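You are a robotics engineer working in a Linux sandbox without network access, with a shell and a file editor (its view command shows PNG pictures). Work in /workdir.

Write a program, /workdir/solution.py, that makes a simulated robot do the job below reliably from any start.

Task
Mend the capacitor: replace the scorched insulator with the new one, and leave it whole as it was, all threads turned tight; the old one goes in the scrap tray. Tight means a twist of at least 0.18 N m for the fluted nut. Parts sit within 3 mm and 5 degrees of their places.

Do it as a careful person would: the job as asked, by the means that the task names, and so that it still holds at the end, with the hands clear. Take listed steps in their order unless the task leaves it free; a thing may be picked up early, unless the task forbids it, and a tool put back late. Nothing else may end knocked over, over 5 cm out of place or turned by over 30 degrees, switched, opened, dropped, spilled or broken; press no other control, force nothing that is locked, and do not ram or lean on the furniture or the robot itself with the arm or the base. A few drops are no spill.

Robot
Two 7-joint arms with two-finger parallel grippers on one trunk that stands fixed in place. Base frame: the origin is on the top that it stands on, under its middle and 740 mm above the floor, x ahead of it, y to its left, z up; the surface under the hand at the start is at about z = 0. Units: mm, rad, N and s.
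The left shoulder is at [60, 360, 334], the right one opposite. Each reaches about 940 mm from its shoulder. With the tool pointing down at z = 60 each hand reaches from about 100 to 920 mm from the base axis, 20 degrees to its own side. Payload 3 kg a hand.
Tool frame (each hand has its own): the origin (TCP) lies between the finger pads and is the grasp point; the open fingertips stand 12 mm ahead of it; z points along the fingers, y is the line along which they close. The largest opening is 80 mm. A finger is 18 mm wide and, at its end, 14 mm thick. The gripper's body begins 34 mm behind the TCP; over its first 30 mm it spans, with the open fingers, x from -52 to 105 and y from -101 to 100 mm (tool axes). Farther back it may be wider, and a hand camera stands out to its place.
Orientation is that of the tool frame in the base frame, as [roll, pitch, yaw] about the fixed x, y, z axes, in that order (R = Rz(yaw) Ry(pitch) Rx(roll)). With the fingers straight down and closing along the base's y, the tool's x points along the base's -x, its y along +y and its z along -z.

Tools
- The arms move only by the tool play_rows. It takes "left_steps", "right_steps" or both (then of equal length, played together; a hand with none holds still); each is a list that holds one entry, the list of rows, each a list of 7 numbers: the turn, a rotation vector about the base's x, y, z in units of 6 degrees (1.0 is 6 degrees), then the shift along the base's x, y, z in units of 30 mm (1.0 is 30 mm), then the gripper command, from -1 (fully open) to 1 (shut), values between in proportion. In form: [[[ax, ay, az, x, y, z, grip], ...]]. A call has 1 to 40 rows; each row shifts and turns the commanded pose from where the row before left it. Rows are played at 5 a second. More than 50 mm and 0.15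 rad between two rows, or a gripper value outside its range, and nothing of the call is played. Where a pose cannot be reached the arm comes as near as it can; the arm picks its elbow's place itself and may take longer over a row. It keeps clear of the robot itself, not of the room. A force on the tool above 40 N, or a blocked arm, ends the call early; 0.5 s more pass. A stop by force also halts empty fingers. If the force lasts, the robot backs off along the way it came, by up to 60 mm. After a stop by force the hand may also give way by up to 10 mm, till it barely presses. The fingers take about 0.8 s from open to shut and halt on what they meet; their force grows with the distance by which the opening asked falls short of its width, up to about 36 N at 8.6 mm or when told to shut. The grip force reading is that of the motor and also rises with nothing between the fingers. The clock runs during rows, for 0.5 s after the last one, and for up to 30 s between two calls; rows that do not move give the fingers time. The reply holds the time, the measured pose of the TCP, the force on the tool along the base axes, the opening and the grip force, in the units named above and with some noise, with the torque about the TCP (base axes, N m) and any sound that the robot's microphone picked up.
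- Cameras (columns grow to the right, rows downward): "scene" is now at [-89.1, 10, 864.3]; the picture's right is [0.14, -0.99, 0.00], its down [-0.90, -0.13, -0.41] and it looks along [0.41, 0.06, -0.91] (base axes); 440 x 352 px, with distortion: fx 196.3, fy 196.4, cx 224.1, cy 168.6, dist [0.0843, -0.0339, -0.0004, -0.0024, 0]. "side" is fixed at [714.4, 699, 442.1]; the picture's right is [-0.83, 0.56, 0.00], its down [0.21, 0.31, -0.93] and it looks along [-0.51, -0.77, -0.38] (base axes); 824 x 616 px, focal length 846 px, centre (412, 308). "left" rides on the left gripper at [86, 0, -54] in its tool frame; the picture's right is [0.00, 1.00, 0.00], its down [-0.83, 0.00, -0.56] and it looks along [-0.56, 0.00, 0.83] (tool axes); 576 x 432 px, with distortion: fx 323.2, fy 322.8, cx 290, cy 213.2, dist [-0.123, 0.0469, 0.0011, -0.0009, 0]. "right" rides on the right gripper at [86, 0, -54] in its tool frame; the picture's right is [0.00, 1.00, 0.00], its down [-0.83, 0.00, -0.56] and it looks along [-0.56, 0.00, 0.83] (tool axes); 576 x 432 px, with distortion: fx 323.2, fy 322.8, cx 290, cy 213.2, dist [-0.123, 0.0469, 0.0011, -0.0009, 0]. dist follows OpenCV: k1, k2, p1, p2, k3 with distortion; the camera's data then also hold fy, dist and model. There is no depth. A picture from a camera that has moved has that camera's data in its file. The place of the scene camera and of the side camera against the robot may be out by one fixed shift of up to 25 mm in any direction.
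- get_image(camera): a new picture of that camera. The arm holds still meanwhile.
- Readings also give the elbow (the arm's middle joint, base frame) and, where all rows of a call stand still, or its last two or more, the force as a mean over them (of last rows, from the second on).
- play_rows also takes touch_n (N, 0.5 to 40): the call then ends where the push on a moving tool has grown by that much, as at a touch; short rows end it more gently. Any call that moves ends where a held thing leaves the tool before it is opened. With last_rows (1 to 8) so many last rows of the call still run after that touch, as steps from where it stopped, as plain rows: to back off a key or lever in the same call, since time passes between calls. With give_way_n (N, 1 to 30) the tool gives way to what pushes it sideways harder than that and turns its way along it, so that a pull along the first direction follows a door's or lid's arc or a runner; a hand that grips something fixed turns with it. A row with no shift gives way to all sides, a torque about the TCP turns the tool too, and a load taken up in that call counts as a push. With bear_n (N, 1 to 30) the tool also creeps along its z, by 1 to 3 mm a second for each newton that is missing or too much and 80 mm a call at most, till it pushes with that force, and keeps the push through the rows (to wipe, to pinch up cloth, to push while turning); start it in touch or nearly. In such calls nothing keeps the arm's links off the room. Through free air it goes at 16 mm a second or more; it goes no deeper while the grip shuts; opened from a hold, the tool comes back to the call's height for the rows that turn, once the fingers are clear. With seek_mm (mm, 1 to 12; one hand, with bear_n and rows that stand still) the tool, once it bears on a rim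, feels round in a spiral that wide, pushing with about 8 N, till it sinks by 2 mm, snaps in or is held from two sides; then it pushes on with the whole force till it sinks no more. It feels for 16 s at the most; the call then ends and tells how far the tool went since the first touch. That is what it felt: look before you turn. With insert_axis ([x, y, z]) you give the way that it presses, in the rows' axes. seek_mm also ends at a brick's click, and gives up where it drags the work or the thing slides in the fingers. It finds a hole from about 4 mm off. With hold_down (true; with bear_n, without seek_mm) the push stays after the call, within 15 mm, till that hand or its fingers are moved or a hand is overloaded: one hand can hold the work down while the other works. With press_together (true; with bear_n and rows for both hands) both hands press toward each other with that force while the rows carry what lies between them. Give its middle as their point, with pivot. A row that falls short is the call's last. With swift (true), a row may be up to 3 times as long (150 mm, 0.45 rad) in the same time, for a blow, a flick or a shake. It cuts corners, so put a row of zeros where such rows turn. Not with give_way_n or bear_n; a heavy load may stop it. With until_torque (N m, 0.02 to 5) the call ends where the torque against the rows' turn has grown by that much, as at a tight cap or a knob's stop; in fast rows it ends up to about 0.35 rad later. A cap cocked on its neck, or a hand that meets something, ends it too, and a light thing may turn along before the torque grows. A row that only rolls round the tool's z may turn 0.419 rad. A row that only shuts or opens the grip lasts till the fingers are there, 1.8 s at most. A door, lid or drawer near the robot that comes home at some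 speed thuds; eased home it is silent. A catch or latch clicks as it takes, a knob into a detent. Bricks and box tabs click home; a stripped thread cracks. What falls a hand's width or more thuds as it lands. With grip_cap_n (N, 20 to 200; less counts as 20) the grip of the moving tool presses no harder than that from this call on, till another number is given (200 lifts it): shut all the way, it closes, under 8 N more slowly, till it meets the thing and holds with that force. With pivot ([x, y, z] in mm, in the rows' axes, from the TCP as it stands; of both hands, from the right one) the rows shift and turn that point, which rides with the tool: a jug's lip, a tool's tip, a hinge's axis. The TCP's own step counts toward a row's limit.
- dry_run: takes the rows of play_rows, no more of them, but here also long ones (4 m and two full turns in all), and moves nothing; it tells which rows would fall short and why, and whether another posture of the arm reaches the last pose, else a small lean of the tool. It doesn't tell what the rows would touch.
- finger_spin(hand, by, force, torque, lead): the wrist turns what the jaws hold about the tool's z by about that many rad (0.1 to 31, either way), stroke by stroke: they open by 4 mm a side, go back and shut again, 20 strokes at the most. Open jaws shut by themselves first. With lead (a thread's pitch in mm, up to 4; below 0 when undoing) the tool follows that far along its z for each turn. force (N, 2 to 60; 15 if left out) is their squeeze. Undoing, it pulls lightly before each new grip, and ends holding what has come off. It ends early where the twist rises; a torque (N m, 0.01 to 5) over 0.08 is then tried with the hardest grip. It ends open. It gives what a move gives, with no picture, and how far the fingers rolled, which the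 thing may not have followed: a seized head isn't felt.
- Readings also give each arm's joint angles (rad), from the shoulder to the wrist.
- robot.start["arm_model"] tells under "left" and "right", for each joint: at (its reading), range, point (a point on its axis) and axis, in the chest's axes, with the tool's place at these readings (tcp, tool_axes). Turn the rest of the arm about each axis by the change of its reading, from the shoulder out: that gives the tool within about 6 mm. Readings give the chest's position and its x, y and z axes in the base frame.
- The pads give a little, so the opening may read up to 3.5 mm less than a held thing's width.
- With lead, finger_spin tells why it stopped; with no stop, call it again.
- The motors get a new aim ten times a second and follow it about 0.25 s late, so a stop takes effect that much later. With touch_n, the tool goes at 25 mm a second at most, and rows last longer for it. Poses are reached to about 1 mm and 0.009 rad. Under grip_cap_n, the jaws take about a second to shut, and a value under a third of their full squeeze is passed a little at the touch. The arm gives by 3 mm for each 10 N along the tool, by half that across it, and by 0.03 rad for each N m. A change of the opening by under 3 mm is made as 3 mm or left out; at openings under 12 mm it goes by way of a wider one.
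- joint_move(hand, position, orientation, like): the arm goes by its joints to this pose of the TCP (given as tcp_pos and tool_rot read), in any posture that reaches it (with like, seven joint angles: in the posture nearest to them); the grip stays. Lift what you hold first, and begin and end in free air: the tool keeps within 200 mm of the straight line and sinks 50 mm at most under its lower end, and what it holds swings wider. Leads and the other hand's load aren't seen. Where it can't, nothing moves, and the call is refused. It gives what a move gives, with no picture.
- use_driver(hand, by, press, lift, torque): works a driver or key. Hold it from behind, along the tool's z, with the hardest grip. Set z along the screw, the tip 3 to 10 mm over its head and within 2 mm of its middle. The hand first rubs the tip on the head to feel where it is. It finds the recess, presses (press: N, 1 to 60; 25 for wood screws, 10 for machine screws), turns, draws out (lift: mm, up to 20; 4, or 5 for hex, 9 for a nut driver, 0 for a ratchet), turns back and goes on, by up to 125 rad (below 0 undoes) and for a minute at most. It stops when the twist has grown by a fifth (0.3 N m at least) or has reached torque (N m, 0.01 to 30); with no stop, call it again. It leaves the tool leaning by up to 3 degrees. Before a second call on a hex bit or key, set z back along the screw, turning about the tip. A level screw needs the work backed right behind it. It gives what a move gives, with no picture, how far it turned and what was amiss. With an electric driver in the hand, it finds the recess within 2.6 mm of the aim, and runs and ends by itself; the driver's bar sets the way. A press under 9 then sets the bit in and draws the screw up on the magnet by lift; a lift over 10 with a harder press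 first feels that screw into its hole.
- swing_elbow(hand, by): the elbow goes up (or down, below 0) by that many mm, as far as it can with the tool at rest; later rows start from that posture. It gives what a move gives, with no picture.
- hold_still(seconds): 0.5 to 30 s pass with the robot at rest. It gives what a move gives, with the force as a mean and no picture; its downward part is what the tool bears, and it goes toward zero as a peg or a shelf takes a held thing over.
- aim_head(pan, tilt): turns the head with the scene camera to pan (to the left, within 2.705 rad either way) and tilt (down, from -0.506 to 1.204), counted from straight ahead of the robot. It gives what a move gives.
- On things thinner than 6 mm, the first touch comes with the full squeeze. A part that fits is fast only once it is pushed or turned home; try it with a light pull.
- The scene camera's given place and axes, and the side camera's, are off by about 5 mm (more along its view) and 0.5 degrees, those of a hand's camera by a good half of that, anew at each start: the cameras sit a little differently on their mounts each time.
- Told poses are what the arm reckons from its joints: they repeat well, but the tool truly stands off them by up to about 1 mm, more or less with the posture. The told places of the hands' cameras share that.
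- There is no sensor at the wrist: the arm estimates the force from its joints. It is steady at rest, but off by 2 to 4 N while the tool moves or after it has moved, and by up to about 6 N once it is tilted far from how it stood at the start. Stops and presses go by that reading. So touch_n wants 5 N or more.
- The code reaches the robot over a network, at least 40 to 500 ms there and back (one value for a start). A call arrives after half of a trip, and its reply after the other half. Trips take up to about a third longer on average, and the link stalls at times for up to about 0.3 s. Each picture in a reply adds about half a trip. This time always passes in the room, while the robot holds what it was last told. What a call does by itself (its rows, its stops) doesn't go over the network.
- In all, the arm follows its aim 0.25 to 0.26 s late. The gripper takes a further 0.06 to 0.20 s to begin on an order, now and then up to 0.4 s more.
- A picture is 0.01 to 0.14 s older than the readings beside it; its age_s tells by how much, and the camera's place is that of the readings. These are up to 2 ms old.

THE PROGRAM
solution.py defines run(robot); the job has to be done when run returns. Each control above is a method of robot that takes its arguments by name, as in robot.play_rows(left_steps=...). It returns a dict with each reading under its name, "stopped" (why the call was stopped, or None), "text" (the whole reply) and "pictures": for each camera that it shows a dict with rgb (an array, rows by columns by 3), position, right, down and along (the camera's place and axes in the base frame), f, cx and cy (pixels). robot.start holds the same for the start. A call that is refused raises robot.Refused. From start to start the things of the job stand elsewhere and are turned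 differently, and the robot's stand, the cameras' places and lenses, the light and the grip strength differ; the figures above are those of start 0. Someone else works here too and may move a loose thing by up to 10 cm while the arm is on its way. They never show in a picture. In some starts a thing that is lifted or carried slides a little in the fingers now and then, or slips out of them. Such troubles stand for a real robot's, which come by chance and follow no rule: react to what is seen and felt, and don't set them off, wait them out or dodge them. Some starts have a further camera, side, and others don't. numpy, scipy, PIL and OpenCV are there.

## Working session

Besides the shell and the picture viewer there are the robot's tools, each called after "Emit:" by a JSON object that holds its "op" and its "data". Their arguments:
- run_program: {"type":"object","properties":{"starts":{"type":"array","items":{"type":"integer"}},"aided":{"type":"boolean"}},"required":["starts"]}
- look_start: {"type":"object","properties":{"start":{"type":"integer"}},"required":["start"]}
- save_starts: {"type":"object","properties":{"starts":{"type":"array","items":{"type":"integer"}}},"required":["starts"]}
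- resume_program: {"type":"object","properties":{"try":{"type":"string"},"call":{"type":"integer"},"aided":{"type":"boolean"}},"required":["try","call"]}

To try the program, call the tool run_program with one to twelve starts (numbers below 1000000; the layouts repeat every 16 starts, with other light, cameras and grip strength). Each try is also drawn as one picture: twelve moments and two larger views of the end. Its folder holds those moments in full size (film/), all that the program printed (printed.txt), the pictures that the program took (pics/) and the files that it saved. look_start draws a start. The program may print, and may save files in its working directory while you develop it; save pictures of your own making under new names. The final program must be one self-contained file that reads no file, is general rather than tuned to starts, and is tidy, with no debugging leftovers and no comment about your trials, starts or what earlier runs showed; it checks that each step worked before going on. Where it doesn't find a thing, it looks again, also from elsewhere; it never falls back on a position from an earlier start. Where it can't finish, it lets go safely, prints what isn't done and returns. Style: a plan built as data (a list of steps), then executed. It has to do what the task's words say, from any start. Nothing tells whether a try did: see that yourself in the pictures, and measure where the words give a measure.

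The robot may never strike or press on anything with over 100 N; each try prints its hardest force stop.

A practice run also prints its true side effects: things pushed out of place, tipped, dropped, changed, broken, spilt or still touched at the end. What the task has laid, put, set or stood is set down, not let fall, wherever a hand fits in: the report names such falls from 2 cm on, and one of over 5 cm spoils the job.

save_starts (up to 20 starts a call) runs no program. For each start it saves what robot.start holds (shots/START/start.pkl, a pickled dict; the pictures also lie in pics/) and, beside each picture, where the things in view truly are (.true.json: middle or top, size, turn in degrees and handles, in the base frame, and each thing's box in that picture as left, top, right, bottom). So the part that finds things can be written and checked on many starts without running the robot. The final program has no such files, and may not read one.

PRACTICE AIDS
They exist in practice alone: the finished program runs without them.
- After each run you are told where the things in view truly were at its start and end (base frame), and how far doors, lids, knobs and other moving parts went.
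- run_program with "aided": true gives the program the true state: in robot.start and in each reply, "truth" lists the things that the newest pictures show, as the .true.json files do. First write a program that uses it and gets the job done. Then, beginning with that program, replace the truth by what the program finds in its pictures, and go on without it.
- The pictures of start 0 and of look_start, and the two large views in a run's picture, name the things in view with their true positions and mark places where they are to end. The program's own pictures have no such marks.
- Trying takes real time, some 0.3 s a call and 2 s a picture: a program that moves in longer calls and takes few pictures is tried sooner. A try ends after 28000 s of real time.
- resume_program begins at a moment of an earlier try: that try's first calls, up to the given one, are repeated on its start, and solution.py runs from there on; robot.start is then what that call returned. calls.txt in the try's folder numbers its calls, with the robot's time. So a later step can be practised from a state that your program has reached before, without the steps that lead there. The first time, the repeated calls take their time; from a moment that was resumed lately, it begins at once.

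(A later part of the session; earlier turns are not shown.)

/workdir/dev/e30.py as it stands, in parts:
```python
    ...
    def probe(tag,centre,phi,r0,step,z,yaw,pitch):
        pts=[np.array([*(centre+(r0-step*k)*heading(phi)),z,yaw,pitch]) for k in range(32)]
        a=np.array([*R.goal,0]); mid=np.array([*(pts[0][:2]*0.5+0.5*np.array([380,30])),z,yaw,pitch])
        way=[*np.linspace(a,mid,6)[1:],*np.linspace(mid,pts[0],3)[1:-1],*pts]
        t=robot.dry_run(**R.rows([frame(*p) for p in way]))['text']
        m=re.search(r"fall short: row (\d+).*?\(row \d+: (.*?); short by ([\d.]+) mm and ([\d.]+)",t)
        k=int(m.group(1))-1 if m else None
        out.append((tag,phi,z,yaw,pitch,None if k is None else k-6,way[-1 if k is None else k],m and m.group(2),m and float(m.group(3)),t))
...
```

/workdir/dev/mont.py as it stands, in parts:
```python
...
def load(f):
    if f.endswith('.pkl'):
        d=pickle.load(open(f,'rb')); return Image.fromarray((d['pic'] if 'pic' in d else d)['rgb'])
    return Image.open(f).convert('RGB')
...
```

```bash
cd /workdir && cat dev/harness.py && cat build.py && cat dev/e30.py && cat dev/kin.py && cat dev/off.py && cat dev/rp.py && cat dev/ed.py && ls runs dev
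```

```text
# ================================================================ DEV HARNESS (never in the final build)
import pickle as _pk, time as _tm, traceback as _tb, os as _os, glob as _gl
_REPLAY = globals().get("_REPLAY")      # (folder, number of calls)
_STOP = globals().get("_STOP")
_EXP = globals().get("_EXP")            # file that takes over when the replay ends
class _Takeover(BaseException): pass
_real_run = run
_L = []
_state = dict(clock=0.0, depth=0, truth={}, n=0, log=None, pics=0)

def _log(*a):
    line = "%4d %6.1f %s%s" % (_state["n"], _state["clock"], " " * _state["depth"], " ".join(str(x) for x in a))
    _state["log"].write(line + "\n"); _state["log"].flush()

def _r(x, d=1):
    if isinstance(x, Thing): return x.name
    if isinstance(x, View): return "view"
    if isinstance(x, Arm): return x.side
    if isinstance(x, np.ndarray):
        if x.ndim > 1 or x.size > 12: return "arr%s" % (x.shape,)
        return "[" + " ".join(("%.1f" if i < 3 else "%.3f") % v for i, v in enumerate(x)) + "]"
    if isinstance(x, (float, np.floating)): return "%.2f" % x
    if isinstance(x, (list, tuple)): return "(" + ",".join(_r(v) for v in x[:5]) + ")"
    return str(x)

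class _Spy:
    def __init__(s, robot, old=None):
        s._r, s._old, s.Refused = robot, old or [], robot.Refused
        s.start = s._old[0] if s._old else robot.start
        s._f = open("calls.pkl", "wb"); s._dump(s.start); s._old = s._old[1:]
    def _dump(s, x):
        _pk.dump(x, s._f); s._f.flush()
    def __getattr__(s, name):
        def call(**k):
            if s._old:
                nm, kk, r = s._old.pop(0)
                if nm != name: raise RuntimeError("replay diverged: %s / %s" % (nm, name))
                if name == "play_rows":
                    key = [q for q in k if q.endswith("_steps")][0]
                    a, b = np.array(k[key]), np.array(kk.get(key, [[[0]]]))
                    if a.shape != b.shape or np.abs(a - b).max() > 0.02: _log("REPLAY DIFFERS", a.shape, b.shape)
                if isinstance(r, dict):
                    r = dict(r); r["pictures"] = {c: dict(p, rgb=cv2.imdecode(p["rgb"], 1)) for c, p in r.get("pictures", {}).items()}
            else:
                if _EXP and not _state.get("taken"): _state["taken"] = 1; raise _Takeover
                try: r = getattr(s._r, name)(**k)
                except s._r.Refused as e: r = str(e)
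            _state["n"] += 1
            if isinstance(r, str):
                s._dump((name, k, r)); _log("REFUSED", name, r); raise s.Refused(r)
            s._dump((name, k, dict(r, pictures={c: dict(p, rgb=cv2.imencode(".png", p["rgb"])[1]) for c, p in (r.get("pictures") or {}).items()})))
            _state["clock"] = r.get("clock", _state["clock"])
            if name == "get_image":
                _state["truth"] = r.get("truth") or []; _log("PIC", k["camera"]); _watch()
            if name == "dry_run" and "fall short" in r["text"]: _log("dry:", r["text"].replace("\n", " / ")[:230])
            if name in ("finger_spin", "joint_move") or r.get("stopped") and "as much as" not in r["text"]:
                _log(name.upper(), {q: v for q, v in k.items() if "steps" not in q}, [l for l in r["text"].split("\n") if not l.startswith(("left_", "right_", "chest", "head", "clock"))], r.get("right_tcp_pos"), r.get("right_width"), r.get("right_joint angles"))
            elif name == "play_rows":
                odd = [l for l in r["text"].split("\n") if not l.startswith(("left_", "right_", "chest", "head", "clock", "stops so far", "right joints", "left joints")) and "as much as" not in l]
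                if odd: _log("NOTE", odd)
            return r
        return call

def _watch():
    """Log true changes of things that the program doesn't expect."""
    seen, job = _state.setdefault("seen", {}), _state.get("job")
    for t in _state["truth"]:
        if "centre" not in t or t["name"] in ("stand-off", "lower plate"): continue
        c = np.array(t["centre"], float)
        mine = [q for q in job.things.values() if _TRUE.get(q.name, q.name) == t["name"]]
        known = [job.arm.load_pose() if q is job.arm.load else job.pose_of(q) for q in mine if (job.capacitor.pose if q.mounted else q.pose) is not None]
        off = min([np.linalg.norm(k[:2] - c[:2]) for k in known], default=None)
        old = seen.setdefault(t["name"], [])
        new = bool(old) and min(np.linalg.norm(c - o) for o in old[-4:]) > 8
        if (new and off is not None and off > 12) or ((t.get("tilt") or 0) > 8 and new): _log("UNEXPECTED", t["name"], t["centre"], "yaw", t.get("yaw"), "tilt", t.get("tilt"), "was", old[-1])
        if new or not old: old.append(c)
    lost = [q for q in job.things.values() if q.lost]
    for q in lost: _log("LOST TRUTH", q.name, [(t["centre"], t.get("yaw"), t.get("tilt")) for t in _state["truth"] if t["name"] == _TRUE.get(q.name, q.name)])

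_TRUE = {"capacitor": "capacitor chassis", "first nut": "fluted nut", "second nut": "fluted nut"}
def _truth(thing, near):
    c = [t for t in _state["truth"] if t["name"] == _TRUE.get(thing.name, thing.name) and "centre" in t]
    if not c or near is None: return ""
    t = min(c, key=lambda t: np.linalg.norm(np.array(t["centre"][:2]) - near[:2]))
    return "TRUE d=%s dz=%.0f dyaw=%.0f tilt=%s" % (np.round(near[:2] - t["centre"][:2], 1), near[2] + thing.kind.height / 2 - t["centre"][2], math.degrees(wrap(near[3] - math.radians(t["yaw"]), math.pi)) if thing.kind.period else 0, t.get("tilt"))

def _trace(cls, name, after=None, enter=True):
    f = getattr(cls, name)
    def g(self, *a, **k):
        head = "%s(%s)" % (name, ",".join([_r(x) for x in a] + ["%s=%s" % (q, _r(v)) for q, v in k.items()]))
        if enter: _log(head); _state["depth"] += 1
        try: r = f(self, *a, **k)
        except Setback as e:
            if not hasattr(e, "seen"): e.seen = 1; _log("SETBACK", e)
            raise
        finally: _state["depth"] -= enter
        if after: _log("" if enter else head, "->", _r(r), after(self, *a))
        return r
    g.__name__ = name
    setattr(cls, name, g)

_fit0, _spot0 = fit, spot
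def fit(views, solids, to_camera, start, spread, spans=(6, 3, 2, 2)):
    r = _fit0(views, solids, to_camera, start, spread, spans)
    if len(spans) > 1: _L.append(r)
    return r
def _best():
    r = sorted(_L, key=lambda f: -f[0]); _L.clear()
    keep = []
    for s, x in r:
        if all(np.linalg.norm(x[:3] - y[:3]) > 1.5 for _, y in keep): keep.append((s, x))
    return " ".join("%.2f%s" % (s, _r(x)) for s, x in keep[:2])

for _n in "survey hunt track_down approach lift_off fetch lay_aside set_down sight_past_load unscrew use recover shift_capacitor run_down".split():
    _trace(Job, _n)
_trace(Job, "calibrate", lambda s, t: _best() + " " + "cam " + _r(s.arm.mount[:3, 3]) + _truth(t, t.pose))
_trace(Job, "recognise", lambda s, t, *a: _best() + " " + _truth(t, t.pose), False)
_trace(Job, "check_hold", lambda s, *a: _best() + " hold " + _r(s.arm.hold) + " " + _truth(s.arm.load, s.arm.load_pose()), False)
_trace(Job, "in_place", lambda s, t, *a: _best() + " seat " + _r(s.seat_of(t)) + _truth(t, s.seat_of(t)), False)
_trace(Job, "measure_lift", lambda s, t: _best() + " lift %.2f " % t.lift + _truth(t, s.pose_of(t)), False)
_trace(Job, "lower_onto_studs", lambda s, t: "")
_trace(Job, "stroke_range", lambda s, t: "", False)
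_trace(Job, "stroke", lambda s, t, *a: "z %.1f w %.1f e %s F %s" % (s.arm.place[2], s.arm.width, _r(s.arm.place - s.arm.goal), s.arm.reading[s.arm.side + "_ft_force"]), False)
_trace(Job, "travel", lambda s, *a: "at %s q %s" % (_r(s.arm.place), np.round(s.arm.reading[s.arm.side + "_joint angles"], 2).tolist()), False)
_trace(Arm, "feel", lambda s, *a: "at %s F %s" % (_r(s.place), s.reading[s.side + "_ft_force"]), False)
_trace(Arm, "touch_down", lambda s, *a: "", False)
_trace(Arm, "seek", lambda s, *a: "at %s" % _r(s.place), False)
_trace(Job, "keep_room_for", lambda s, *a: " ".join(_r(p.berth) for p in a), False)
_trace(Arm, "settle", lambda s, *a: "e %s trim %s" % (_r(s.place - s.goal), _r(s.trim)), False)
_trace(Arm, "take_up", lambda s, *a: "hold %s w %.1f f %s" % (_r(s.hold), s.width, s.reading[s.side + "_finger_force"]), False)
PLAN = [(getattr(Job, st[0].__name__), *st[1:]) for st in PLAN]

_carry0 = carry_out
def carry_out(job, step):
    _state["depth"] = 0; _log("=====", title(step), "real %.0f cpu %.0f" % (_tm.time() - _state["t0"], _tm.process_time()))
    _state["job"] = job
    if _STOP and title(step) == _STOP: raise SystemExit
    return _carry0(job, step)

def _load_calls(folder, n=10 ** 9):
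    out = []
    with open(folder + "/calls.pkl", "rb") as f:
        try:
            while len(out) <= n: out.append(_pk.load(f))
        except EOFError: pass
    return out

def run(robot):
    _state["log"], _state["t0"] = open("log.txt", "w"), _tm.time()
    try:
        try: _real_run(_Spy(robot, _load_calls(*_REPLAY) if _REPLAY else None))
        except _Takeover:
            _state["depth"] = 0; exec(_EXP_SRC, dict(globals(), job=_state["job"]))
    except SystemExit:
        print("stopped early")
    except Exception:
        _log(_tb.format_exc()); print(_tb.format_exc()[-900:])
    _log("END real %.0f" % (_tm.time() - _state["t0"]))
    print("calls", _state["n"], "clock %.0f" % _state["clock"], "real %.0f" % (_tm.time() - _state["t0"]))
"""build.py [dev [NAME=value ...]]: joins src/*.py into solution.py; dev appends the logging harness."""
import sys,glob
s="\n\n".join(open(f).read() for f in sorted(glob.glob('/workdir/src/[a-z]_*.py')))
if sys.argv[1:2]==['dev']:
    s+="\n"+"\n".join(sys.argv[2:])+"\n"+"".join("_EXP_SRC=%r\n"%open(eval(a[5:])).read() for a in sys.argv[2:] if a.startswith("_EXP="))+open('/workdir/dev/harness.py').read()
open('/workdir/solution.py','w').write(s); compile(s,'solution.py','exec'); print(len(s.split('\n')),'lines')
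import pickle
def run(robot):
    job=Job(robot); job.get_ready(); R,L=job.right,job.left
    for pan,tilt in ((1.5,0.6),(2.4,0.6),(-1.4,0.7)):
        robot.aim_head(pan=pan,tilt=tilt); p=robot.get_image(camera='scene')['pictures']['scene']
        cv2.imwrite('scene%.1f.png'%pan,p['rgb'][...,::-1])
    robot.aim_head(pan=0.14,tilt=1.145)
    job.travel(np.array([380,30,380,1.0])); R.follow(np.array([380,30,300,1.0])); 
    out=[]
    def probe(tag,centre,phi,r0,step,z,yaw,pitch):
        pts=[np.array([*(centre+(r0-step*k)*heading(phi)),z,yaw,pitch]) for k in range(32)]
        a=np.array([*R.goal,0]); mid=np.array([*(pts[0][:2]*0.5+0.5*np.array([380,30])),z,yaw,pitch])
        way=[*np.linspace(a,mid,6)[1:],*np.linspace(mid,pts[0],3)[1:-1],*pts]
        t=robot.dry_run(**R.rows([frame(*p) for p in way]))['text']
        m=re.search(r"fall short: row (\d+).*?\(row \d+: (.*?); short by ([\d.]+) mm and ([\d.]+)",t)
        k=int(m.group(1))-1 if m else None
        out.append((tag,phi,z,yaw,pitch,None if k is None else k-6,way[-1 if k is None else k],m and m.group(2),m and float(m.group(3)),t))
    def around_left(tag,zs,yaws):
        for phi in (-1.7,-1.3,-0.9,-0.5,-0.1):
            for z in zs:
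                for yaw in yaws: probe(tag,L.base,phi,300,6,z,yaw,0)
    around_left('left1',(15,85,130,180,260,400),np.arange(8)*math.pi/4-1.6)
    for phi in (-0.5,0,0.5,1.0,1.4):
        for z in (15,100,260):
            for yaw in np.arange(8)*math.pi/4-1.6: probe('mast',np.zeros(2),phi,230,6,z,yaw,0)
    for phi in (0.0,0.6,1.2):
        for z in (15,60,130,260):
            for rel in (-1.57,0,1.57,2.6):
                for pitch in (-0.25,0,0.25,0.5): probe('own',R.base,phi,370,7,z,phi+rel,pitch)
    pickle.dump(out,open('probe.pkl','wb'))
    print(L.reading['left_joint angles'])
    for tag,az,r,z in (('left2',1.9,560,200),('left3',1.3,640,330)):
        L.reading=R.reading; L.take_bearings(); g=np.array([*L.base+r*heading(az),z,az]); L.follow(*L.curve(L.goal,g)); 
        print(tag,L.reading['left_joint angles'])
        around_left(tag,(85,180,260),np.arange(4)*math.pi/2-1.6+math.pi/4)
        pickle.dump(out,open('probe.pkl','wb'))
import numpy as np, pickle
from scipy.spatial.transform import Rotation as Rot
def rotm(v): 
    import cv2
    return cv2.Rodrigues(np.asarray(v,float))[0]
def rotv(R): return Rot.from_matrix(R).as_rotvec()
def down(yaw,tilt=0.0):
    return rotm([0,0,yaw])@np.diag([-1.,1,-1])@rotm([0,tilt,0])
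class Kin:
    def __init__(s,m,chest):
        s.q0=np.array(m['at']); s.lim=np.array(m['range']); s.pt=np.array(m['point'])+chest
        s.ax=np.array(m['axis']); s.ax/=np.linalg.norm(s.ax,axis=1)[:,None]
        s.tcp=np.array(m['tcp'])+chest; s.R0=np.array(m['tool_axes']).T
    def fk(s,q):
        R=np.eye(3); t=np.zeros(3); P=[];A=[]
        for i in range(7):
            P.append(R@s.pt[i]+t); A.append(R@s.ax[i])
            E=rotm(s.ax[i]*(q[i]-s.q0[i])); t=t+R@(s.pt[i]-E@s.pt[i]); R=R@E
        p=R@s.tcp+t; P=np.array(P);A=np.array(A)
        return p,R@s.R0,np.vstack([np.cross(A,p-P).T/1000,A.T]),P
    def track(s,q,p1,R1,n=30,W=None):
        q=np.array(q,float); p0,R0,_,_=s.fk(q); w=rotv(R1@R0.T)
        for k in range(1,n+1):
            for it in range(2):
                p,R,J,_=s.fk(q)
                e=np.r_[(p0+(p1-p0)*k/n-p)/1000,rotv(rotm(w*k/n)@R0@R.T)]
                q=q+np.linalg.pinv(J)@e
        return q
    def ik(s,p1,R1,q,free):
        q=np.array(q,float)
        for it in range(60):
            p,R,J,_=s.fk(q); e=np.r_[(p1-p)/1000,rotv(R1@R.T)]
            if np.abs(e).max()<1e-4: return q
            J=J[:,free]; d=J.T@np.linalg.solve(J@J.T+1e-5*np.eye(6),e); q[free]+=d*min(1,0.4/np.abs(d).max())
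        return None
"""Offline helpers: load a run's calls and the current sources."""
import pickle, cv2, numpy as np, glob, sys
for _f in sorted(glob.glob('/workdir/src/[a-z]_*.py')): exec(compile(open(_f).read(), _f, 'exec'))
def load(run, n=10**9):
    out=[]
    with open('/workdir/runs/%s/calls.pkl'%run,'rb') as f:
        try:
            while len(out)<=n: out.append(pickle.load(f))
        except EOFError: pass
    return out
def pic(calls,n):
    name,k,r=calls[n]; c=k['camera']; p=r['pictures'][c]
    return dict(p,rgb=cv2.imdecode(p['rgb'],1))
def told(calls,side='right'):
    s=calls[0]; return inverse(hand_frame(s,side))@camera_frame(s['pictures'][side])
def mkview(calls,n,corr):
    name,k,r0=calls[n]; side=k['camera']; t=told(calls,side)
    r=next(c[2] for c in calls[n:0:-1] if isinstance(c[2],dict) and side+'_width' in c[2])
    v=View(pic(calls,n),hand_frame(r,side),frame(*corr)@t,[(np.eye(4),fingers(r[side+'_width']))]); v.rgb=pic(calls,n)['rgb']; v.r=r; v.truth=r0.get('truth')
    return v
def draw(v,items,scale=3,crop=None):
    im=cv2.resize(v.rgb[...,::-1],None,fx=scale,fy=scale,interpolation=cv2.INTER_CUBIC).copy()
    for solids,tocam,col in items:
        _,px,_=v.outline(solids,tocam)
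        for p in px: cv2.circle(im,tuple(np.int32(np.round((p+0.5)*scale-0.5))),1,col,-1)
    if crop: im=im[crop[1]*scale:crop[3]*scale,crop[0]*scale:crop[2]*scale]
    return im
"""replay(run, n) -> (job, globals): the run's own program, replayed offline for n calls."""
import os, re, numpy as np, cv2
np.set_printoptions(suppress=True,linewidth=200)
def replay(run,n,src=None):
    s=open(src or '/workdir/runs/%s/solution.py'%run).read()
    s=s[:s.index('# ================================================================ DEV HARNESS')]
    s=re.sub(r'(?m)^_(REPLAY|EXP|EXP_SRC|STOP)=.*$','',s)
    s+="\n_REPLAY=('/workdir/runs/%s',%d)\n_EXP='x'\n_EXP_SRC=''\n"%(run,n)+open('/workdir/dev/harness.py').read()
    os.makedirs('/tmp/rp',exist_ok=True); os.chdir('/tmp/rp')
    import types,sys
    m=types.ModuleType('sol'); sys.modules['sol']=m; g=m.__dict__; exec(compile(s,'sol','exec'),g)
    class R:
        class Refused(Exception): pass
    g['run'](R); os.chdir('/workdir')
    return g['_state']['job'],g
def plan(job,g,extra=None):
    """top view: x up, y left"""
    im=np.zeros(job.bare.shape+(3,),np.uint8)+40
    im[job.bare]=(90,160,90)
    C=g['CELLS']; P=np.concatenate([C,np.full(C.shape[:2]+(1,),15.),job.right.azimuth(C)[...,None]],-1)
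    ok=np.any([job.right.reaches(P+[0,0,0,t],25) for t in np.arange(-2.5,2.6,0.5)],0)
    im[~ok]//=2
    h=job.heights(0); im[np.isfinite(h)]=np.stack([200-h*0.5,100+0*h,60+h*0.7],-1)[np.isfinite(h)].clip(0,255)
    if extra is not None: im[extra]=(0,255,255)
    return cv2.resize(im[::-1,::-1],None,fx=2,fy=2,interpolation=cv2.INTER_NEAREST)
def sub(f,a,b,n=1):
    p='/workdir/'+f if '/' in f else '/workdir/src/'+f; s=open(p).read()
    assert s.count(a)==n,(f,a,s.count(a)); open(p,'w').write(s.replace(a,b))
def between(f,a,b,new):
    p='/workdir/'+f if '/' in f else '/workdir/src/'+f; s=open(p).read()
    assert s.count(a)==1,(f,a,s.count(a)); i=s.index(a); j=s.index(b,i+1) if b else len(s)
    open(p,'w').write(s[:i]+new+s[j:])
dev:
a_vision_v1.py
colours.py
e20.py
e21.py
e30.py
ed.py
exp10.py
exp11.py
exp12.py
exp13.py
exp14.py
harness.py
kin.py
layouts.py
lg.sh
lib0.py
lib1.py
mont.py
mount0.pkl
mp.py
off.py
rp.py
show.py
t1.py
t2.py
t3.py
t4.py
t5.py
t6.py
t7.py
v2
v3
vt.py

runs:
002_start0
003_start0
004_start0
005_start0
006_start0
007_start0
008_start0
009_start0
009_start1
009_start2
010_start10
010_start11
010_start15
010_start2
010_start6
010_start8
011_start0
012_start0
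013_start0
014_start15
015_start0
015_start15
015_start5
016_start0
017_start0
018_start15
018_start3
018_start4
018_start7
018_start8
018_start9
019_start1
019_start10
019_start11
019_start12
019_start13
019_start15
019_start2
019_start3
019_start5
019_start6
019_start7
019_start8
020_start0
```

View /workdir/pics/layouts.png

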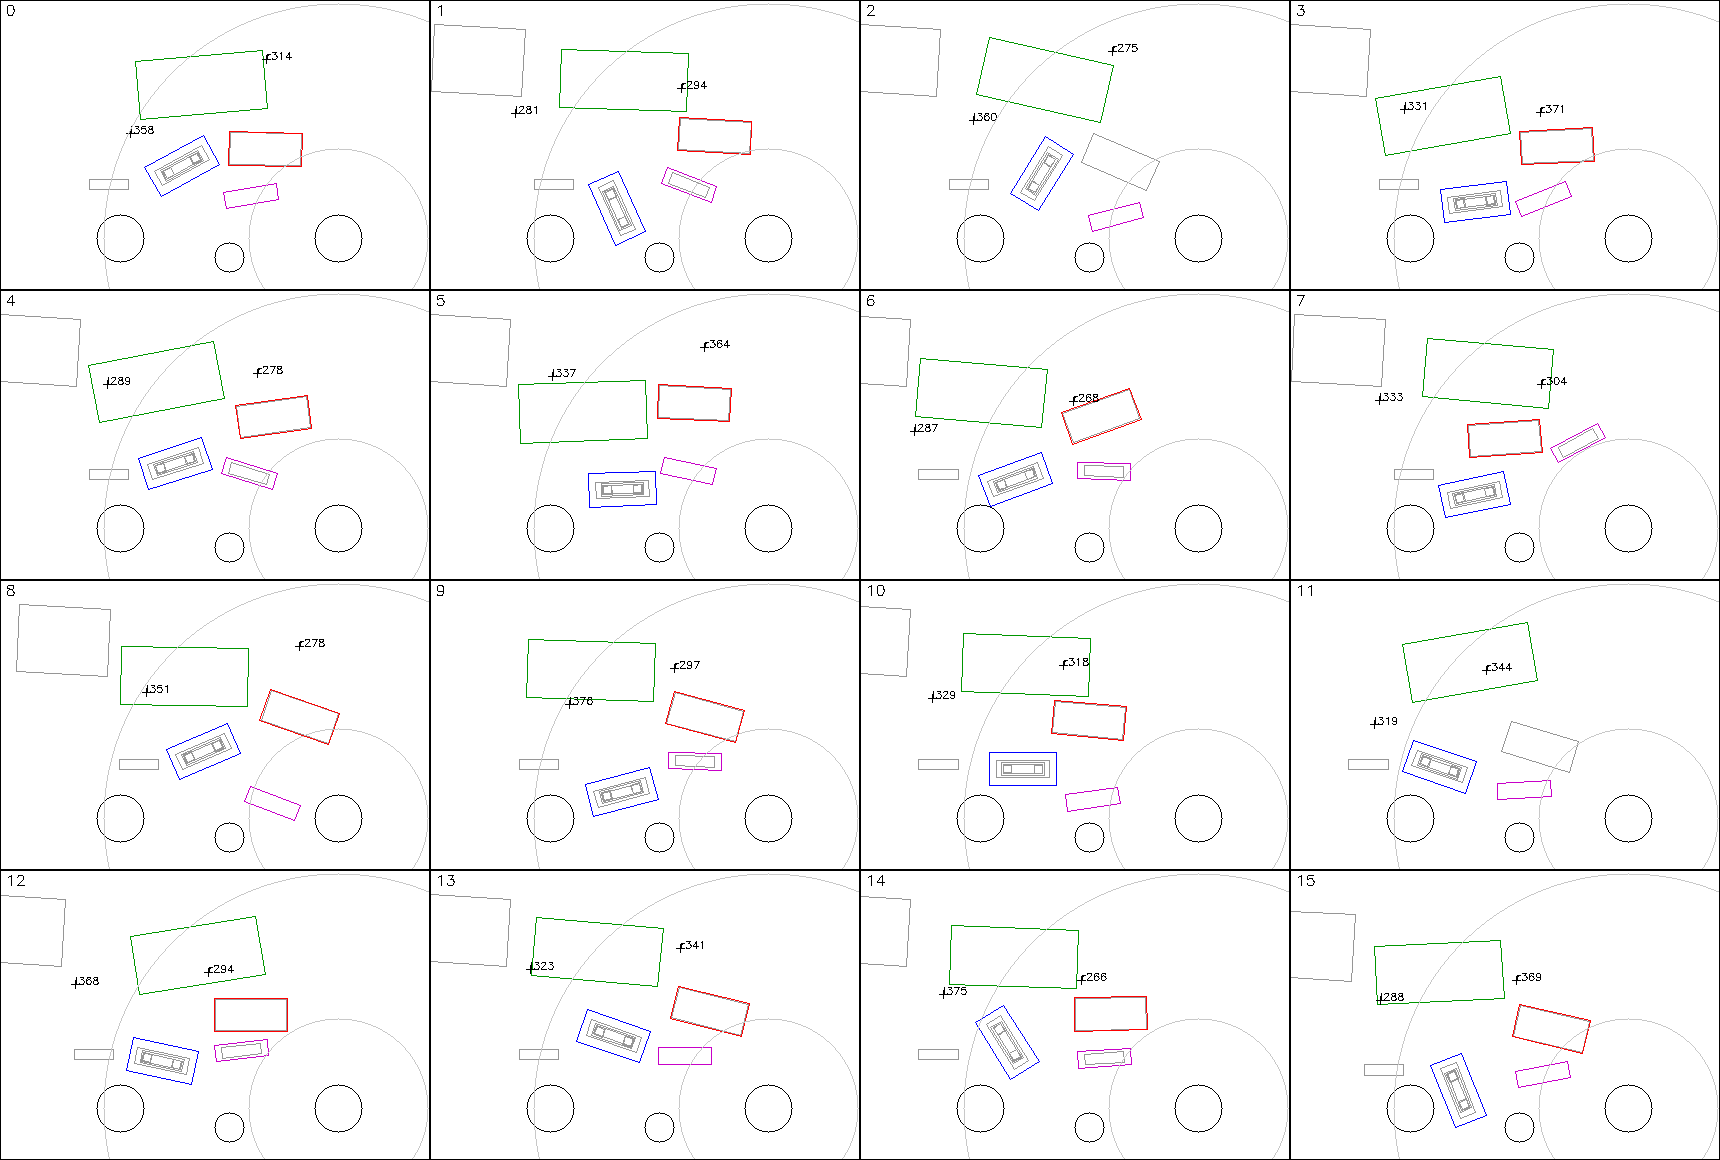

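```bash
cd /workdir && cat runs/020_start0/printed.txt | head -20; python3 - <<'E'
import pickle, numpy as np, math, collections
np.set_printoptions(suppress=True,linewidth=200,precision=2)
P=pickle.load(open('runs/020_start0/probe.pkl','rb'))
print(len(P)); print(collections.Counter((p[0],p[7]) for p in P))
for p in P[:3]: print(p[9])
C={'left1':(60,360),'left2':(60,360),'mast':(0,0),'own':(60,-360)}
for tag in ('left1','left2','mast'):
    rows=collections.defaultdict(list)
    for p in P:
        if p[0]==tag:
            r=np.hypot(*(p[6][:2]-C[tag]))
            rows[(p[1],p[2])].append('  free' if p[5] is None else '%4d%s%s'%(r,'!' if p[5]<=0 else ' ',(p[7] or '?')[0] if False else {'':''}.get('', '') + ('c' if 'itself' in (p[7] or '') or 'touch' in (p[7] or '') else 'r')))
    print(tag, 'yaws', np.unique([p[3] for p in P if p[0]==tag]))
    for k,v in rows.items(): print('%5.1f %4d'%k,' '.join(v))
E
```

```text
[-1.85, -0.126, -0.047, 2.039, -0.005, 1.227, 0.005]
left2 [-1.801, 0.208, -0.099, 2.168, 0.031, 0.766, -0.019]
Traceback (most recent call last):
  File "solution.py", line 1679, in run
    L.reading=R.reading; L.take_bearings(); g=np.array([*L.base+r*heading(az),z,az]); L.follow(*L.curve(L.goal,g));
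                                                                                      ~~~~~~~~^^^^^^^^^^^^^^^^^^^^
  File "solution.py", line 714, in follow
    raise Setback(f"the {self.side} arm fell short of its goal")
<run_path>.Setback: the left arm fell short of its goal
612
Counter({('left1', 'the arm would meet the other arm'): 121, ('left1', "the arm would meet the robot's body"): 118, ('mast', "the arm would meet the robot's body"): 94, ('own', "the arm would meet the robot's body"): 88, ('own', 'joint 4 at its end (1 is at the shoulder)'): 70, ('left2', 'the arm would meet the other arm'): 36, ('left2', "the arm would meet the robot's body"): 24, ('mast', None): 17, ('own', 'joint 2, 4 at its end (1 is at the shoulder)'): 16, ('own', None): 9, ('mast', 'the arm would meet the other arm'): 7, ('own', 'joint 4, 7 at its end (1 is at the shoulder)'): 5, ('mast', 'joint 1, 7 at its end (1 is at the shoulder)'): 2, ('own', 'joint 4, 6 at its end (1 is at the shoulder)'): 2, ('own', 'joint 2, 4, 7 at its end (1 is at the shoulder)'): 2, ('left1', 'joint 7 at its end (1 is at the shoulder)'): 1})
right hand would fall short: row 6, 7, 8, 9, 10, 11, 12, 13, 14, 15, 16, 17, 18, 19, 20, 21, 22, 23, 24, 25, 26, 27, 28, 29, 30, 31, 32, 33, 34, 35, 36, 37, 38 (row 6: the arm would meet the robot's body; short by 56.0 mm and 0.0 rad; no clear posture reaches the last pose from here)
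right hand would fall short: row 6, 7, 8, 9, 10, 11, 12, 13, 14, 15, 16, 17, 18, 19, 20, 21, 22, 23, 24, 25, 26, 27, 28, 29, 30, 31, 32, 33, 34, 35, 36, 37, 38 (row 6: the arm would meet the robot's body; short by 38.0 mm and 0.0 rad; no clear posture reaches the last pose from here)
right hand would fall short: row 7, 8, 9, 10, 11, 12, 13, 14, 15, 16, 17, 18, 19, 20, 21, 22, 23, 24, 25, 26, 27, 28, 29, 30, 31, 32, 33, 34, 35, 36, 37, 38 (row 7: the arm would meet the robot's body; short by 65.0 mm and 0.0 rad; no clear posture reaches the last pose from here)
left1 yaws [-1.6  -0.81 -0.03  0.76  1.54  2.33  3.11  3.9 ]
 -1.7   15  309!r  309!r  300!r  309!r  309!r  309!r  300!r  300!r
 -1.7   85  309!r  309!r  300!r  300!r  287 r  300!r  300!r  300!r
 -1.7  130  343!r  309!r  300!r  300!r  300!r  300!r  300!r  300!r
 -1.7  180  343!r  300!r  300!r  300!r  300!r  300!r  300!r  300!r
 -1.7  260  343!r  300!r  300!r  300!r  270 r  300!r  258 r  258 r
 -1.7  400  309!r  300!r  180 r  300!r  132 r  300!r  174 r  150 r
 -1.3   15  300!r  192 r  198 r  185 r  156 r  150 r  198 r  192 r
 -1.3   85  300!r  185 r  198 r  185 r  156 r  150 r  198 r  192 r
 -1.3  130  330!r  168 r  161 r  161 r  119 r  126 r  161 r  168 r
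 -1.3  180  330!r  161 r  156 r  168 r  119 r  126 r  156 r  168 r
 -1.3  260  330!r  174 r  174 r  161 r  126 r  137 r  168 r  168 r
 -1.3  400  330!r  168 r  180 r  168 r  137 r  137 r  180 r  174 r
 -0.9   15  294 r  210 r  168 r  204 r  150 r  150 r  180 r  198 r
 -0.9   85  300!r  204 r  168 r  198 r  150 r  150 r  174 r  198 r
 -0.9  130  300!r  168 r  150 r  162 r  138 r  126 r  150 r  162 r
 -0.9  180  300!r  162 r  150 r  156 r  126 r  126 r  162 r  162 r
 -0.9  260  300!r  185 r  180 r  180 r  138 r  138 r  180 r  180 r
 -0.9  400  300!r  192 r  156 r  185 r  132 r  138 r  162 r  185 r
 -0.5   15  300!r  204 r  198 r  198 r  192 r  156 r  156 r  198 r
 -0.5   85  300!r  204 r  192 r  198 r  192 r  156 r  156 r  198 r
 -0.5  130  300!r  162 r  156 r  162 r  162 r  162 r  162 r  162 r
 -0.5  180  300!r  162 r  156 r  192 r  162 r  162 r  174 r  186 r
 -0.5  260  336!r  222 r  180 r  222 r  168 r  168 r  192 r  216 r
 -0.5  400  300!r  192 r  174 r  186 r  174 r  144 r  150 r  186 r
 -0.1   15  321!r  186 r  204 r  162 r  204 r  156 r  150 r  174 r
 -0.1   85  321!r  221 r  204 r  180 r  198 r  180 r  180 r  180 r
 -0.1  130  321!r  252 r  186 r  186 r  186 r  186 r  186 r  186 r
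 -0.1  180  321!r  246 r  186 r  186 r  210 r  186 r  186 r  210 r
 -0.1  260  321!r  221 r  246 r  221 r  240 r  192 r  192 r  228 r
 -0.1  400  321!r  198 r  192 r  180 r  186 r  150 r  150 r  186 r
left2 yaws [-0.81  0.76  2.33  3.9 ]
 -1.7   85  309!r  300!r  300!r  300!r
 -1.7  180  300!r  300!r  300!r  300!r
 -1.7  260  300!r  300!r  300!r  258 r
 -1.3   85  185 r  185 r  150 r  192 r
 -1.3  180  161 r  168 r  119 r  168 r
 -1.3  260  174 r  161 r  131 r  168 r
 -0.9   85  204 r  198 r  150 r  198 r
 -0.9  180  162 r  156 r  119 r  156 r
 -0.9  260  180 r  174 r  132 r  174 r
 -0.5   85  204 r  198 r  156 r  198 r
 -0.5  180  150 r  180 r  150 r  180 r
 -0.5  260  216 r  216 r  162 r  210 r
 -0.1   85  210 r  174 r  174 r  174 r
 -0.1  180  234 r  186 r  180 r  210 r
 -0.1  260  221 r  221 r  192 r  228 r
mast yaws [-1.6  -0.81 -0.03  0.76  1.54  2.33  3.11  3.9 ]
 -0.5   15  164 r  128 r   98 r  134 r  128 r   86 r   80 r  134 r
 -0.5  100  146 r   62 r   68 r   92 r   80 r   62 r   62 r   92 r
 -0.5  260  122 r   free   68 r   free   68 r   free   free   free
  0.0   15  146 r  110 r  140 r   86 r  140 r   92 r   80 r   86 r
  0.0  100  170 r   98 r  110 r   50 r  104 r   56 r   56 r   50 r
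  0.0  260  170 r   68 r   74 r   free   68 r   free   free   free
  0.5   15  230!r  140 r   86 r  134 r  122 r  140 r   80 r   86 r
  0.5  100  230!r  140 r   44 r   92 r   74 r   98 r   56 r   62 r
  0.5  260  230!r   98 r   56 r   free   68 r   free   free   free
  1.0   15  242!r  230!r  230!r  230!r   80 r  140 r  230!r  230!r
  1.0  100  242!r  230!r  230!r  230!r   44 r  104 r  230!r  230!r
  1.0  260  242!r  158 r   free   86 r   free   86 r   free   free
  1.4   15  245!r  216!r  216!r  216!r  230!r  230!r  216!r  216!r
  1.4  100  245!r  230!r  216!r  216!r  230!r  230!r  216!r  216!r
  1.4  260  245!r  230!r  230!r  230!r  230!r  230!r  230!r  230!r
```

```bash
cd /workdir && python3 - <<'E'
import cv2,numpy as np
ims=[cv2.imread('runs/020_start0/scene%s.png'%s) for s in ('1.5','2.4','-1.4')]
cv2.imwrite('pics/room.png',np.hstack(ims))
E
```

```text
(no output)
```

View /workdir/pics/room.png

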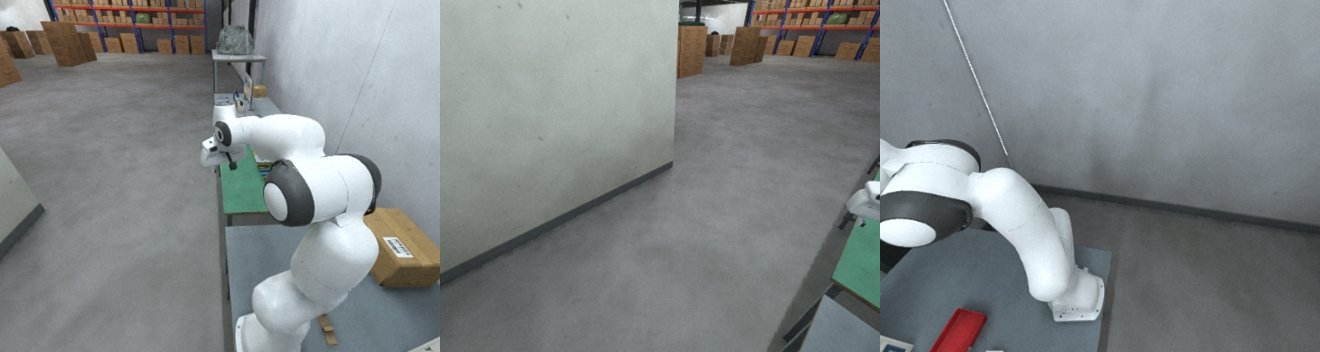

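```bash
cd /workdir && python3 - <<'E'
import pickle, numpy as np, math, collections
np.set_printoptions(suppress=True,linewidth=200,precision=2)
P=pickle.load(open('runs/020_start0/probe.pkl','rb'))
rows=collections.defaultdict(list)
for p in P:
    if p[0]=='own':
        r=np.hypot(*(p[6][:2]-(60,-360)))
        why=p[7] or ''
        rows[(p[1],p[2])].append('  free' if p[5] is None else '%4d%s%s'%(r,'!' if p[5]<=0 else ' ','b' if 'body' in why else '2' if '2' in why else '7' if '7' in why else '6' if '6' in why else '4'))
print('rel -1.57,0,1.57,2.6 x pitch -0.25,0,.25,.5')
for k,v in rows.items(): print('%5.1f %4d'%k,' | '.join(' '.join(v[i:i+4]) for i in range(0,16,4)))
s=pickle.load(open('shots/0/start.pkl','rb'))
m=s['arm_model']['right']
for k in m: print(k,np.array(m[k]).tolist())
E
```

```text
rel -1.57,0,1.57,2.6 x pitch -0.25,0,.25,.5
  0.0   15  195 b  202 6  195 b  195 b |  216 b  202 6  181 b  160 b |  195 b  202 b  195 b  195 b |  174 7   free  167 b  202 b
  0.0   60  230 4  230 4  237 4  209 4 |  237 b  230 4  195 b  153 b |  237 4  230 4  237 4  209 4 |  195 4  230 4  188 4  230 4
  0.0  130  258 b  258 4  251 b  230 4 |  293 4  258 b  209 b  160 b |  251 4  258 4  265 b  244 b |  216 b  258 4  300 b  258 b
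  0.0  260  216 b  223 b  216 b  195 b |  279 b  216 b  167 b   free |  216 b  216 b  209 b  202 b |  167 b  202 2  258 4  314 4
  0.6   15  202 b  202 b  202 b  202 b |  223 b  209 b  195 b  160 b |  202 b  202 b  202 b  202 b |  174 7  153 b  174 b  202 b
  0.6   60  230 4  230 4  237 4  223 4 |  223 b  230 4  195 4  160 b |  230 4  230 4  237 4  223 4 |  195 7  230 4  188 4  230 4
  0.6  130  251 4  258 4  251 4  230 4 |  293 4  258 4  195 2   free |  251 4  258 4  251 4  237 2 |  202 2  258 4  300 b  258 b
  0.6  260  209 2  209 b  202 b  195 b |  272 2  209 b  167 b   free |  202 b  202 2  216 b  209 b |   free  202 2  265 b  314 4
  1.2   15  194 b  194 b  194 b  194 b |  223 b  209 b  194 b  159 b |  202 b  202 b  194 b  194 b |  174 7   free  167 b  202 b
  1.2   60  229 4  229 4  236 4  209 4 |  223 b  229 4  188 4  159 b |  236 4  229 4  236 4  209 4 |  194 7  229 4  181 4  229 4
  1.2  130  251 4  251 4  244 4  229 4 |  293 4  251 4  194 2   free |  244 4  251 4  251 4  229 2 |  202 2  251 4  285 4  258 b
  1.2  260  209 2  202 2  202 b  194 b |  265 2  209 b  167 b   free |  202 b  202 2  209 2  202 b |   free  202 2  265 2  314 4
at [0.32411, 0.29618, 0.06388, 1.72072, -0.01972, 1.12556, 0.39392]
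range [[-2.86234, 2.86234], [-1.72788, 1.72788], [-2.86234, 2.86234], [0.10472, 3.03687], [-2.86234, 2.86234], [-0.57596, 3.12414], [-3.64774, 2.07694]]
point [[60.0, -360.0, 0.0], [60.0, -360.0, 0.0], [147.5, -330.6, 302.3], [220.4, -300.6, 278.2], [573.9, -155.5, 187.2], [573.9, -155.5, 187.2], [655.1, -121.6, 80.1]]
axis [[0.0, 0.0, 1.0], [-0.3184, 0.948, 0.0], [0.2768, 0.093, 0.9564], [-0.3756, 0.9266, 0.0186], [0.8332, 0.3464, -0.431], [-0.3836, 0.9235, 0.0008], [-0.0007, 0.0006, -1.0]]
slides [False, False, False, False, False, False, False]
tcp [655.0, -121.6, -19.9]
tool_axes [[-1.0, 0.0003, 0.0007], [0.0003, 1.0, 0.0006], [-0.0007, 0.0006, -1.0]]
```

```bash
cd /workdir && cat dev/layouts.py | head -40; ls shots/10 shots/10/pics; python3 -c "
import json;d=json.load(open('shots/10/pics/000_scene.true.json'))
for t in d: print(t)
" | cut -c1-260
```

```text
import pickle, json, glob, numpy as np, cv2
S=0.42
def px(x,y): return (int((760-y)*S*0.72),int((850-x)*S*0.72))
tiles=[]
for s in range(16):
    st=pickle.load(open(f'shots/{s}/start.pkl','rb'))
    T={}
    for f in sorted(glob.glob(f'shots/{s}/pics/*.true.json')):
        j=json.load(open(f)); j=j if isinstance(j,list) else j.get('things',j)
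        for t in j: T[(t['name'],tuple(t.get('centre',t.get('top',[0]))))]=t
    im=np.full((290,430,3),255,np.uint8)
    for t in T.values():
        c=t.get('centre',t.get('top')); sz=t['size']; a=np.radians(t.get('yaw',0))
        R=np.array([[np.cos(a),-np.sin(a)],[np.sin(a),np.cos(a)]])
        P=np.array([[1,1],[1,-1],[-1,-1],[-1,1]])*np.array(sz[:2])/2@R.T+c[:2]
        col={'scrap tray':(0,0,255),'leaflet':(0,150,0),'new insulator':(200,0,200),'capacitor chassis':(255,0,0)}.get(t['name'],(150,150,150))
        cv2.polylines(im,[np.array([px(*p) for p in P])],True,col,1)
    for h in('left','right'):
        p=st[h+'_tcp_pos']; cv2.drawMarker(im,px(*p[:2]),(0,0,0),cv2.MARKER_CROSS,8); cv2.putText(im,'%s%d'%(h[0],p[2]),px(*p[:2]),0,0.35,(0,0,0))
    for y in(360,-360): cv2.circle(im,px(60,y),int(80*S*.72),(0,0,0),1)
    cv2.circle(im,px(60,-360),int(300*S*.72),(200,200,200),1);cv2.circle(im,px(60,-360),int(780*S*.72),(200,200,200),1)
    cv2.circle(im,px(0,0),int(50*S*.72),(0,0,0),1)
    cv2.putText(im,str(s),(5,15),0,0.5,(0,0,0)); cv2.rectangle(im,(0,0),(429,289),(0,0,0))
    tiles.append(im)

cv2.imwrite('pics/layouts.png',np.vstack([np.hstack(tiles[i*4:i*4+4]) for i in range(4)]))
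shots/10:
pics
start.pkl

shots/10/pics:
000_left.json
000_left.png
000_left.true.json
000_right.json
000_right.png
000_right.true.json
000_scene.json
000_scene.png
000_scene.true.json
000_side.json
000_side.png
000_side.true.json
time_s
things
```

```bash
cd /workdir && cat > dev/truth.py <<'E'
import json,glob,numpy as np,math
def truth(s):
    T={}
    for f in sorted(glob.glob(f'/workdir/shots/{s}/pics/*.true.json')):
        for t in json.load(open(f))['things']: T[(t['name'],tuple(t.get('centre',t.get('top',[0]))))]=t
    return list(T.values())
def true_poses(s):
    out={}
    for t in truth(s):
        n={'capacitor chassis':'capacitor'}.get(t['name'],t['name'])
        if n in ('capacitor','leaflet','scrap tray','new insulator'):
            c=t.get('centre',t.get('top')); z=c[2]-t['size'][2]/(2 if 'centre' in t else 1)
            out[n]=np.array([c[0],c[1],0 if abs(z)<3 else z,math.radians(t['yaw'])])
    return out
E
python3 - <<'E'
exec(open('dev/truth.py').read())
np.set_printoptions(suppress=True,linewidth=220,precision=2)
for t in truth(2): print({k:v for k,v in t.items() if k!='box'})
for s in range(16): print(s,{k:v for k,v in true_poses(s).items()})
E
```

```text
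{'name': 'capacitor chassis', 'centre': [275.0, 159.0, 46.0], 'size': [220.0, 110.0, 92.0], 'yaw': -32.0, 'tilt': 0, 'foot_top_z': [0.0, 92.0]}
{'name': 'stand-off', 'centre': [232.0, 185.0, 28.0], 'size': [29.0, 29.0, 28.0], 'yaw': -32.0, 'tilt': 0, 'foot_top_z': [14.0, 42.0]}
{'name': 'stand-off', 'centre': [317.0, 133.0, 28.0], 'size': [29.0, 29.0, 28.0], 'yaw': -32.0, 'tilt': 0, 'foot_top_z': [14.0, 42.0]}
{'name': 'lower plate', 'centre': [275.0, 159.0, 45.0], 'size': [140.0, 40.0, 6.0], 'yaw': -32.0, 'tilt': 0, 'foot_top_z': [42.0, 48.0]}
{'name': 'new insulator', 'centre': [133.0, -87.0, 25.0], 'size': [176.0, 54.0, 5.0], 'yaw': -75.0, 'tilt': 0, 'foot_top_z': [22.0, 27.0]}
{'name': 'terminal plate', 'centre': [275.0, 159.0, 72.0], 'size': [140.0, 40.0, 38.0], 'yaw': -32.0, 'tilt': 0, 'foot_top_z': [53.0, 91.0]}
{'name': 'clamp bridge', 'centre': [275.0, 159.0, 64.0], 'size': [132.0, 28.0, 10.0], 'yaw': -32.0, 'tilt': 0, 'foot_top_z': [59.0, 69.0]}
{'name': 'fluted nut', 'centre': [232.0, 185.0, 76.0], 'size': [26.0, 26.0, 14.0], 'yaw': -32.0, 'tilt': 0, 'foot_top_z': [69.0, 83.0]}
{'name': 'fluted nut', 'centre': [317.0, 133.0, 76.0], 'size': [26.0, 26.0, 14.0], 'yaw': -32.0, 'tilt': 0, 'foot_top_z': [69.0, 83.0]}
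{'name': 'scorched insulator', 'centre': [275.0, 159.0, 50.0], 'size': [176.0, 54.0, 5.0], 'yaw': -32.0, 'tilt': 0, 'foot_top_z': [48.0, 53.0]}
{'name': 'scrap', 'top': [314.0, -101.0, 4.0], 'size': [234.0, 104.0], 'yaw': -113.0}
{'name': 'leaflet', 'centre': [585.0, 149.0, 133.0], 'size': [420.0, 193.0, 265.0], 'yaw': -103.0, 'tilt': 0, 'foot_top_z': [0.0, 265.0]}
{'name': 'plate rest', 'centre': [240.0, 400.0, 11.0], 'size': [130.0, 36.0, 22.0], 'yaw': -90.0, 'tilt': 0, 'foot_top_z': [0.0, 22.0]}
{'name': 'spares carton', 'centre': [650.0, 650.0, 85.0], 'size': [300.0, 220.0, 170.0], 'yaw': -93.0, 'tilt': 0, 'foot_top_z': [0.0, 170.0]}
0 {'capacitor': array([302.  , 158.  ,   0.  ,  -1.06]), 'new insulator': array([202. , -71. ,  22.5,  -1.4]), 'leaflet': array([570.  ,  94.  ,   0.  ,  -1.48]), 'scrap tray': array([ 357.  , -118.  ,    0.  ,   -1.59])}
1 {'capacitor': array([161.  , 142.  ,   0.  ,  -2.72]), 'new insulator': array([238.  , -97.  ,  22.5 ,  -1.94]), 'leaflet': array([584.  , 117.  ,   0.  ,  -1.61]), 'scrap tray': array([ 400.  , -182.  ,    0.  ,   -1.62])}
2 {'capacitor': array([275.  , 159.  ,   0.  ,  -0.56]), 'new insulator': array([133.  , -87.  ,  22.5 ,  -1.31]), 'leaflet': array([585. , 149. ,   0. ,  -1.8])}
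3 {'capacitor': array([182.  , 147.  ,   0.  ,  -1.45]), 'new insulator': array([192.  , -78.  ,  22.5 ,  -1.19]), 'leaflet': array([466. , 253. ,   0. ,  -1.4]), 'scrap tray': array([ 366.  , -123.  ,    0.  ,   -1.52])}
4 {'capacitor': array([276.  , 180.  ,   0.  ,  -1.26]), 'new insulator': array([243.  , -64.  ,  22.5 ,  -1.87]), 'leaflet': array([545.  , 242.  ,   0.  ,  -1.38]), 'scrap tray': array([ 430.  , -145.  ,    0.  ,   -1.43])}
5 {'capacitor': array([191.  , 123.  ,   0.  ,  -1.54]), 'new insulator': array([250.  , -95.  ,  22.5 ,  -1.78]), 'leaflet': array([447.  , 254.  ,   0.  ,  -1.54]), 'scrap tray': array([ 475.  , -114.  ,    0.  ,   -1.62])}
6 {'capacitor': array([223.  , 245.  ,   0.  ,  -1.22]), 'new insulator': array([251.  , -47.  ,  22.5 ,  -1.61]), 'scrap tray': array([433.  , -38.  ,   0.  ,  -1.22]), 'leaflet': array([510.  , 359.  ,   0.  ,  -1.66])}
7 {'capacitor': array([173.  , 149.  ,   0.  ,  -1.36]), 'new insulator': array([ 344.  , -193.  ,   22.5 ,   -1.08]), 'leaflet': array([574.  , 105.  ,   0.  ,  -1.66]), 'scrap tray': array([359. ,  50. ,   0. ,  -1.5])}
8 {'capacitor': array([283.  ,  87.  ,   0.  ,  -1.17]), 'new insulator': array([ 110.  , -142.  ,   22.5 ,   -1.94]), 'leaflet': array([531.  , 149.  ,   0.  ,  -1.59]), 'scrap tray': array([ 397. , -231. ,    0. ,   -1.9])}
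9 {'capacitor': array([148.  , 126.  ,   0.  ,  -1.31]), 'new insulator': array([ 251.  , -116.  ,   22.5 ,   -1.61]), 'leaflet': array([551.  , 228.  ,   0.  ,  -1.61]), 'scrap tray': array([ 396.  , -150.  ,    0.  ,   -1.83])}
10 {'capacitor': array([225.  , 221.  ,   0.  ,  -1.57]), 'new insulator': array([125.  ,  -9.  ,  22.5 ,  -1.43]), 'leaflet': array([569.  , 211.  ,   0.  ,  -1.61]), 'scrap tray': array([386.  ,   3.  ,   0.  ,  -1.66])}
11 {'capacitor': array([233. , 265. ,   0. ,  -1.9]), 'new insulator': array([155.  , -14.  ,  22.5 ,  -1.52]), 'leaflet': array([577. , 166. ,   0. ,  -1.4])}
12 {'capacitor': array([218.  , 224.  ,   0.  ,  -1.78]), 'new insulator': array([253.  , -39.  ,  22.5 ,  -1.47]), 'leaflet': array([567.  , 106.  ,   0.  ,  -1.41]), 'scrap tray': array([370.  , -70.  ,   0.  ,  -1.57])}
13 {'capacitor': array([300. , 152. ,   0. ,  -1.9]), 'new insulator': array([235.  , -82.  ,  22.5 ,  -1.57]), 'leaflet': array([578.  , 207.  ,   0.  ,  -1.66]), 'scrap tray': array([ 383.  , -166.  ,    0.  ,   -1.82])}
14 {'capacitor': array([280.  , 273.  ,   0.  ,  -2.58]), 'new insulator': array([228. , -48. ,  22.5,  -1.5]), 'scrap tray': array([374.  , -69.  ,   0.  ,  -1.55]), 'leaflet': array([562.  , 250.  ,   0.  ,  -1.61])}
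15 {'capacitor': array([121.  , 203.  ,   0.  ,  -2.76]), 'new insulator': array([174.  , -77.  ,  22.5 ,  -1.38]), 'leaflet': array([511.  , 267.  ,   0.  ,  -1.52]), 'scrap tray': array([ 325. , -104. ,    0. ,   -1.8])}
```

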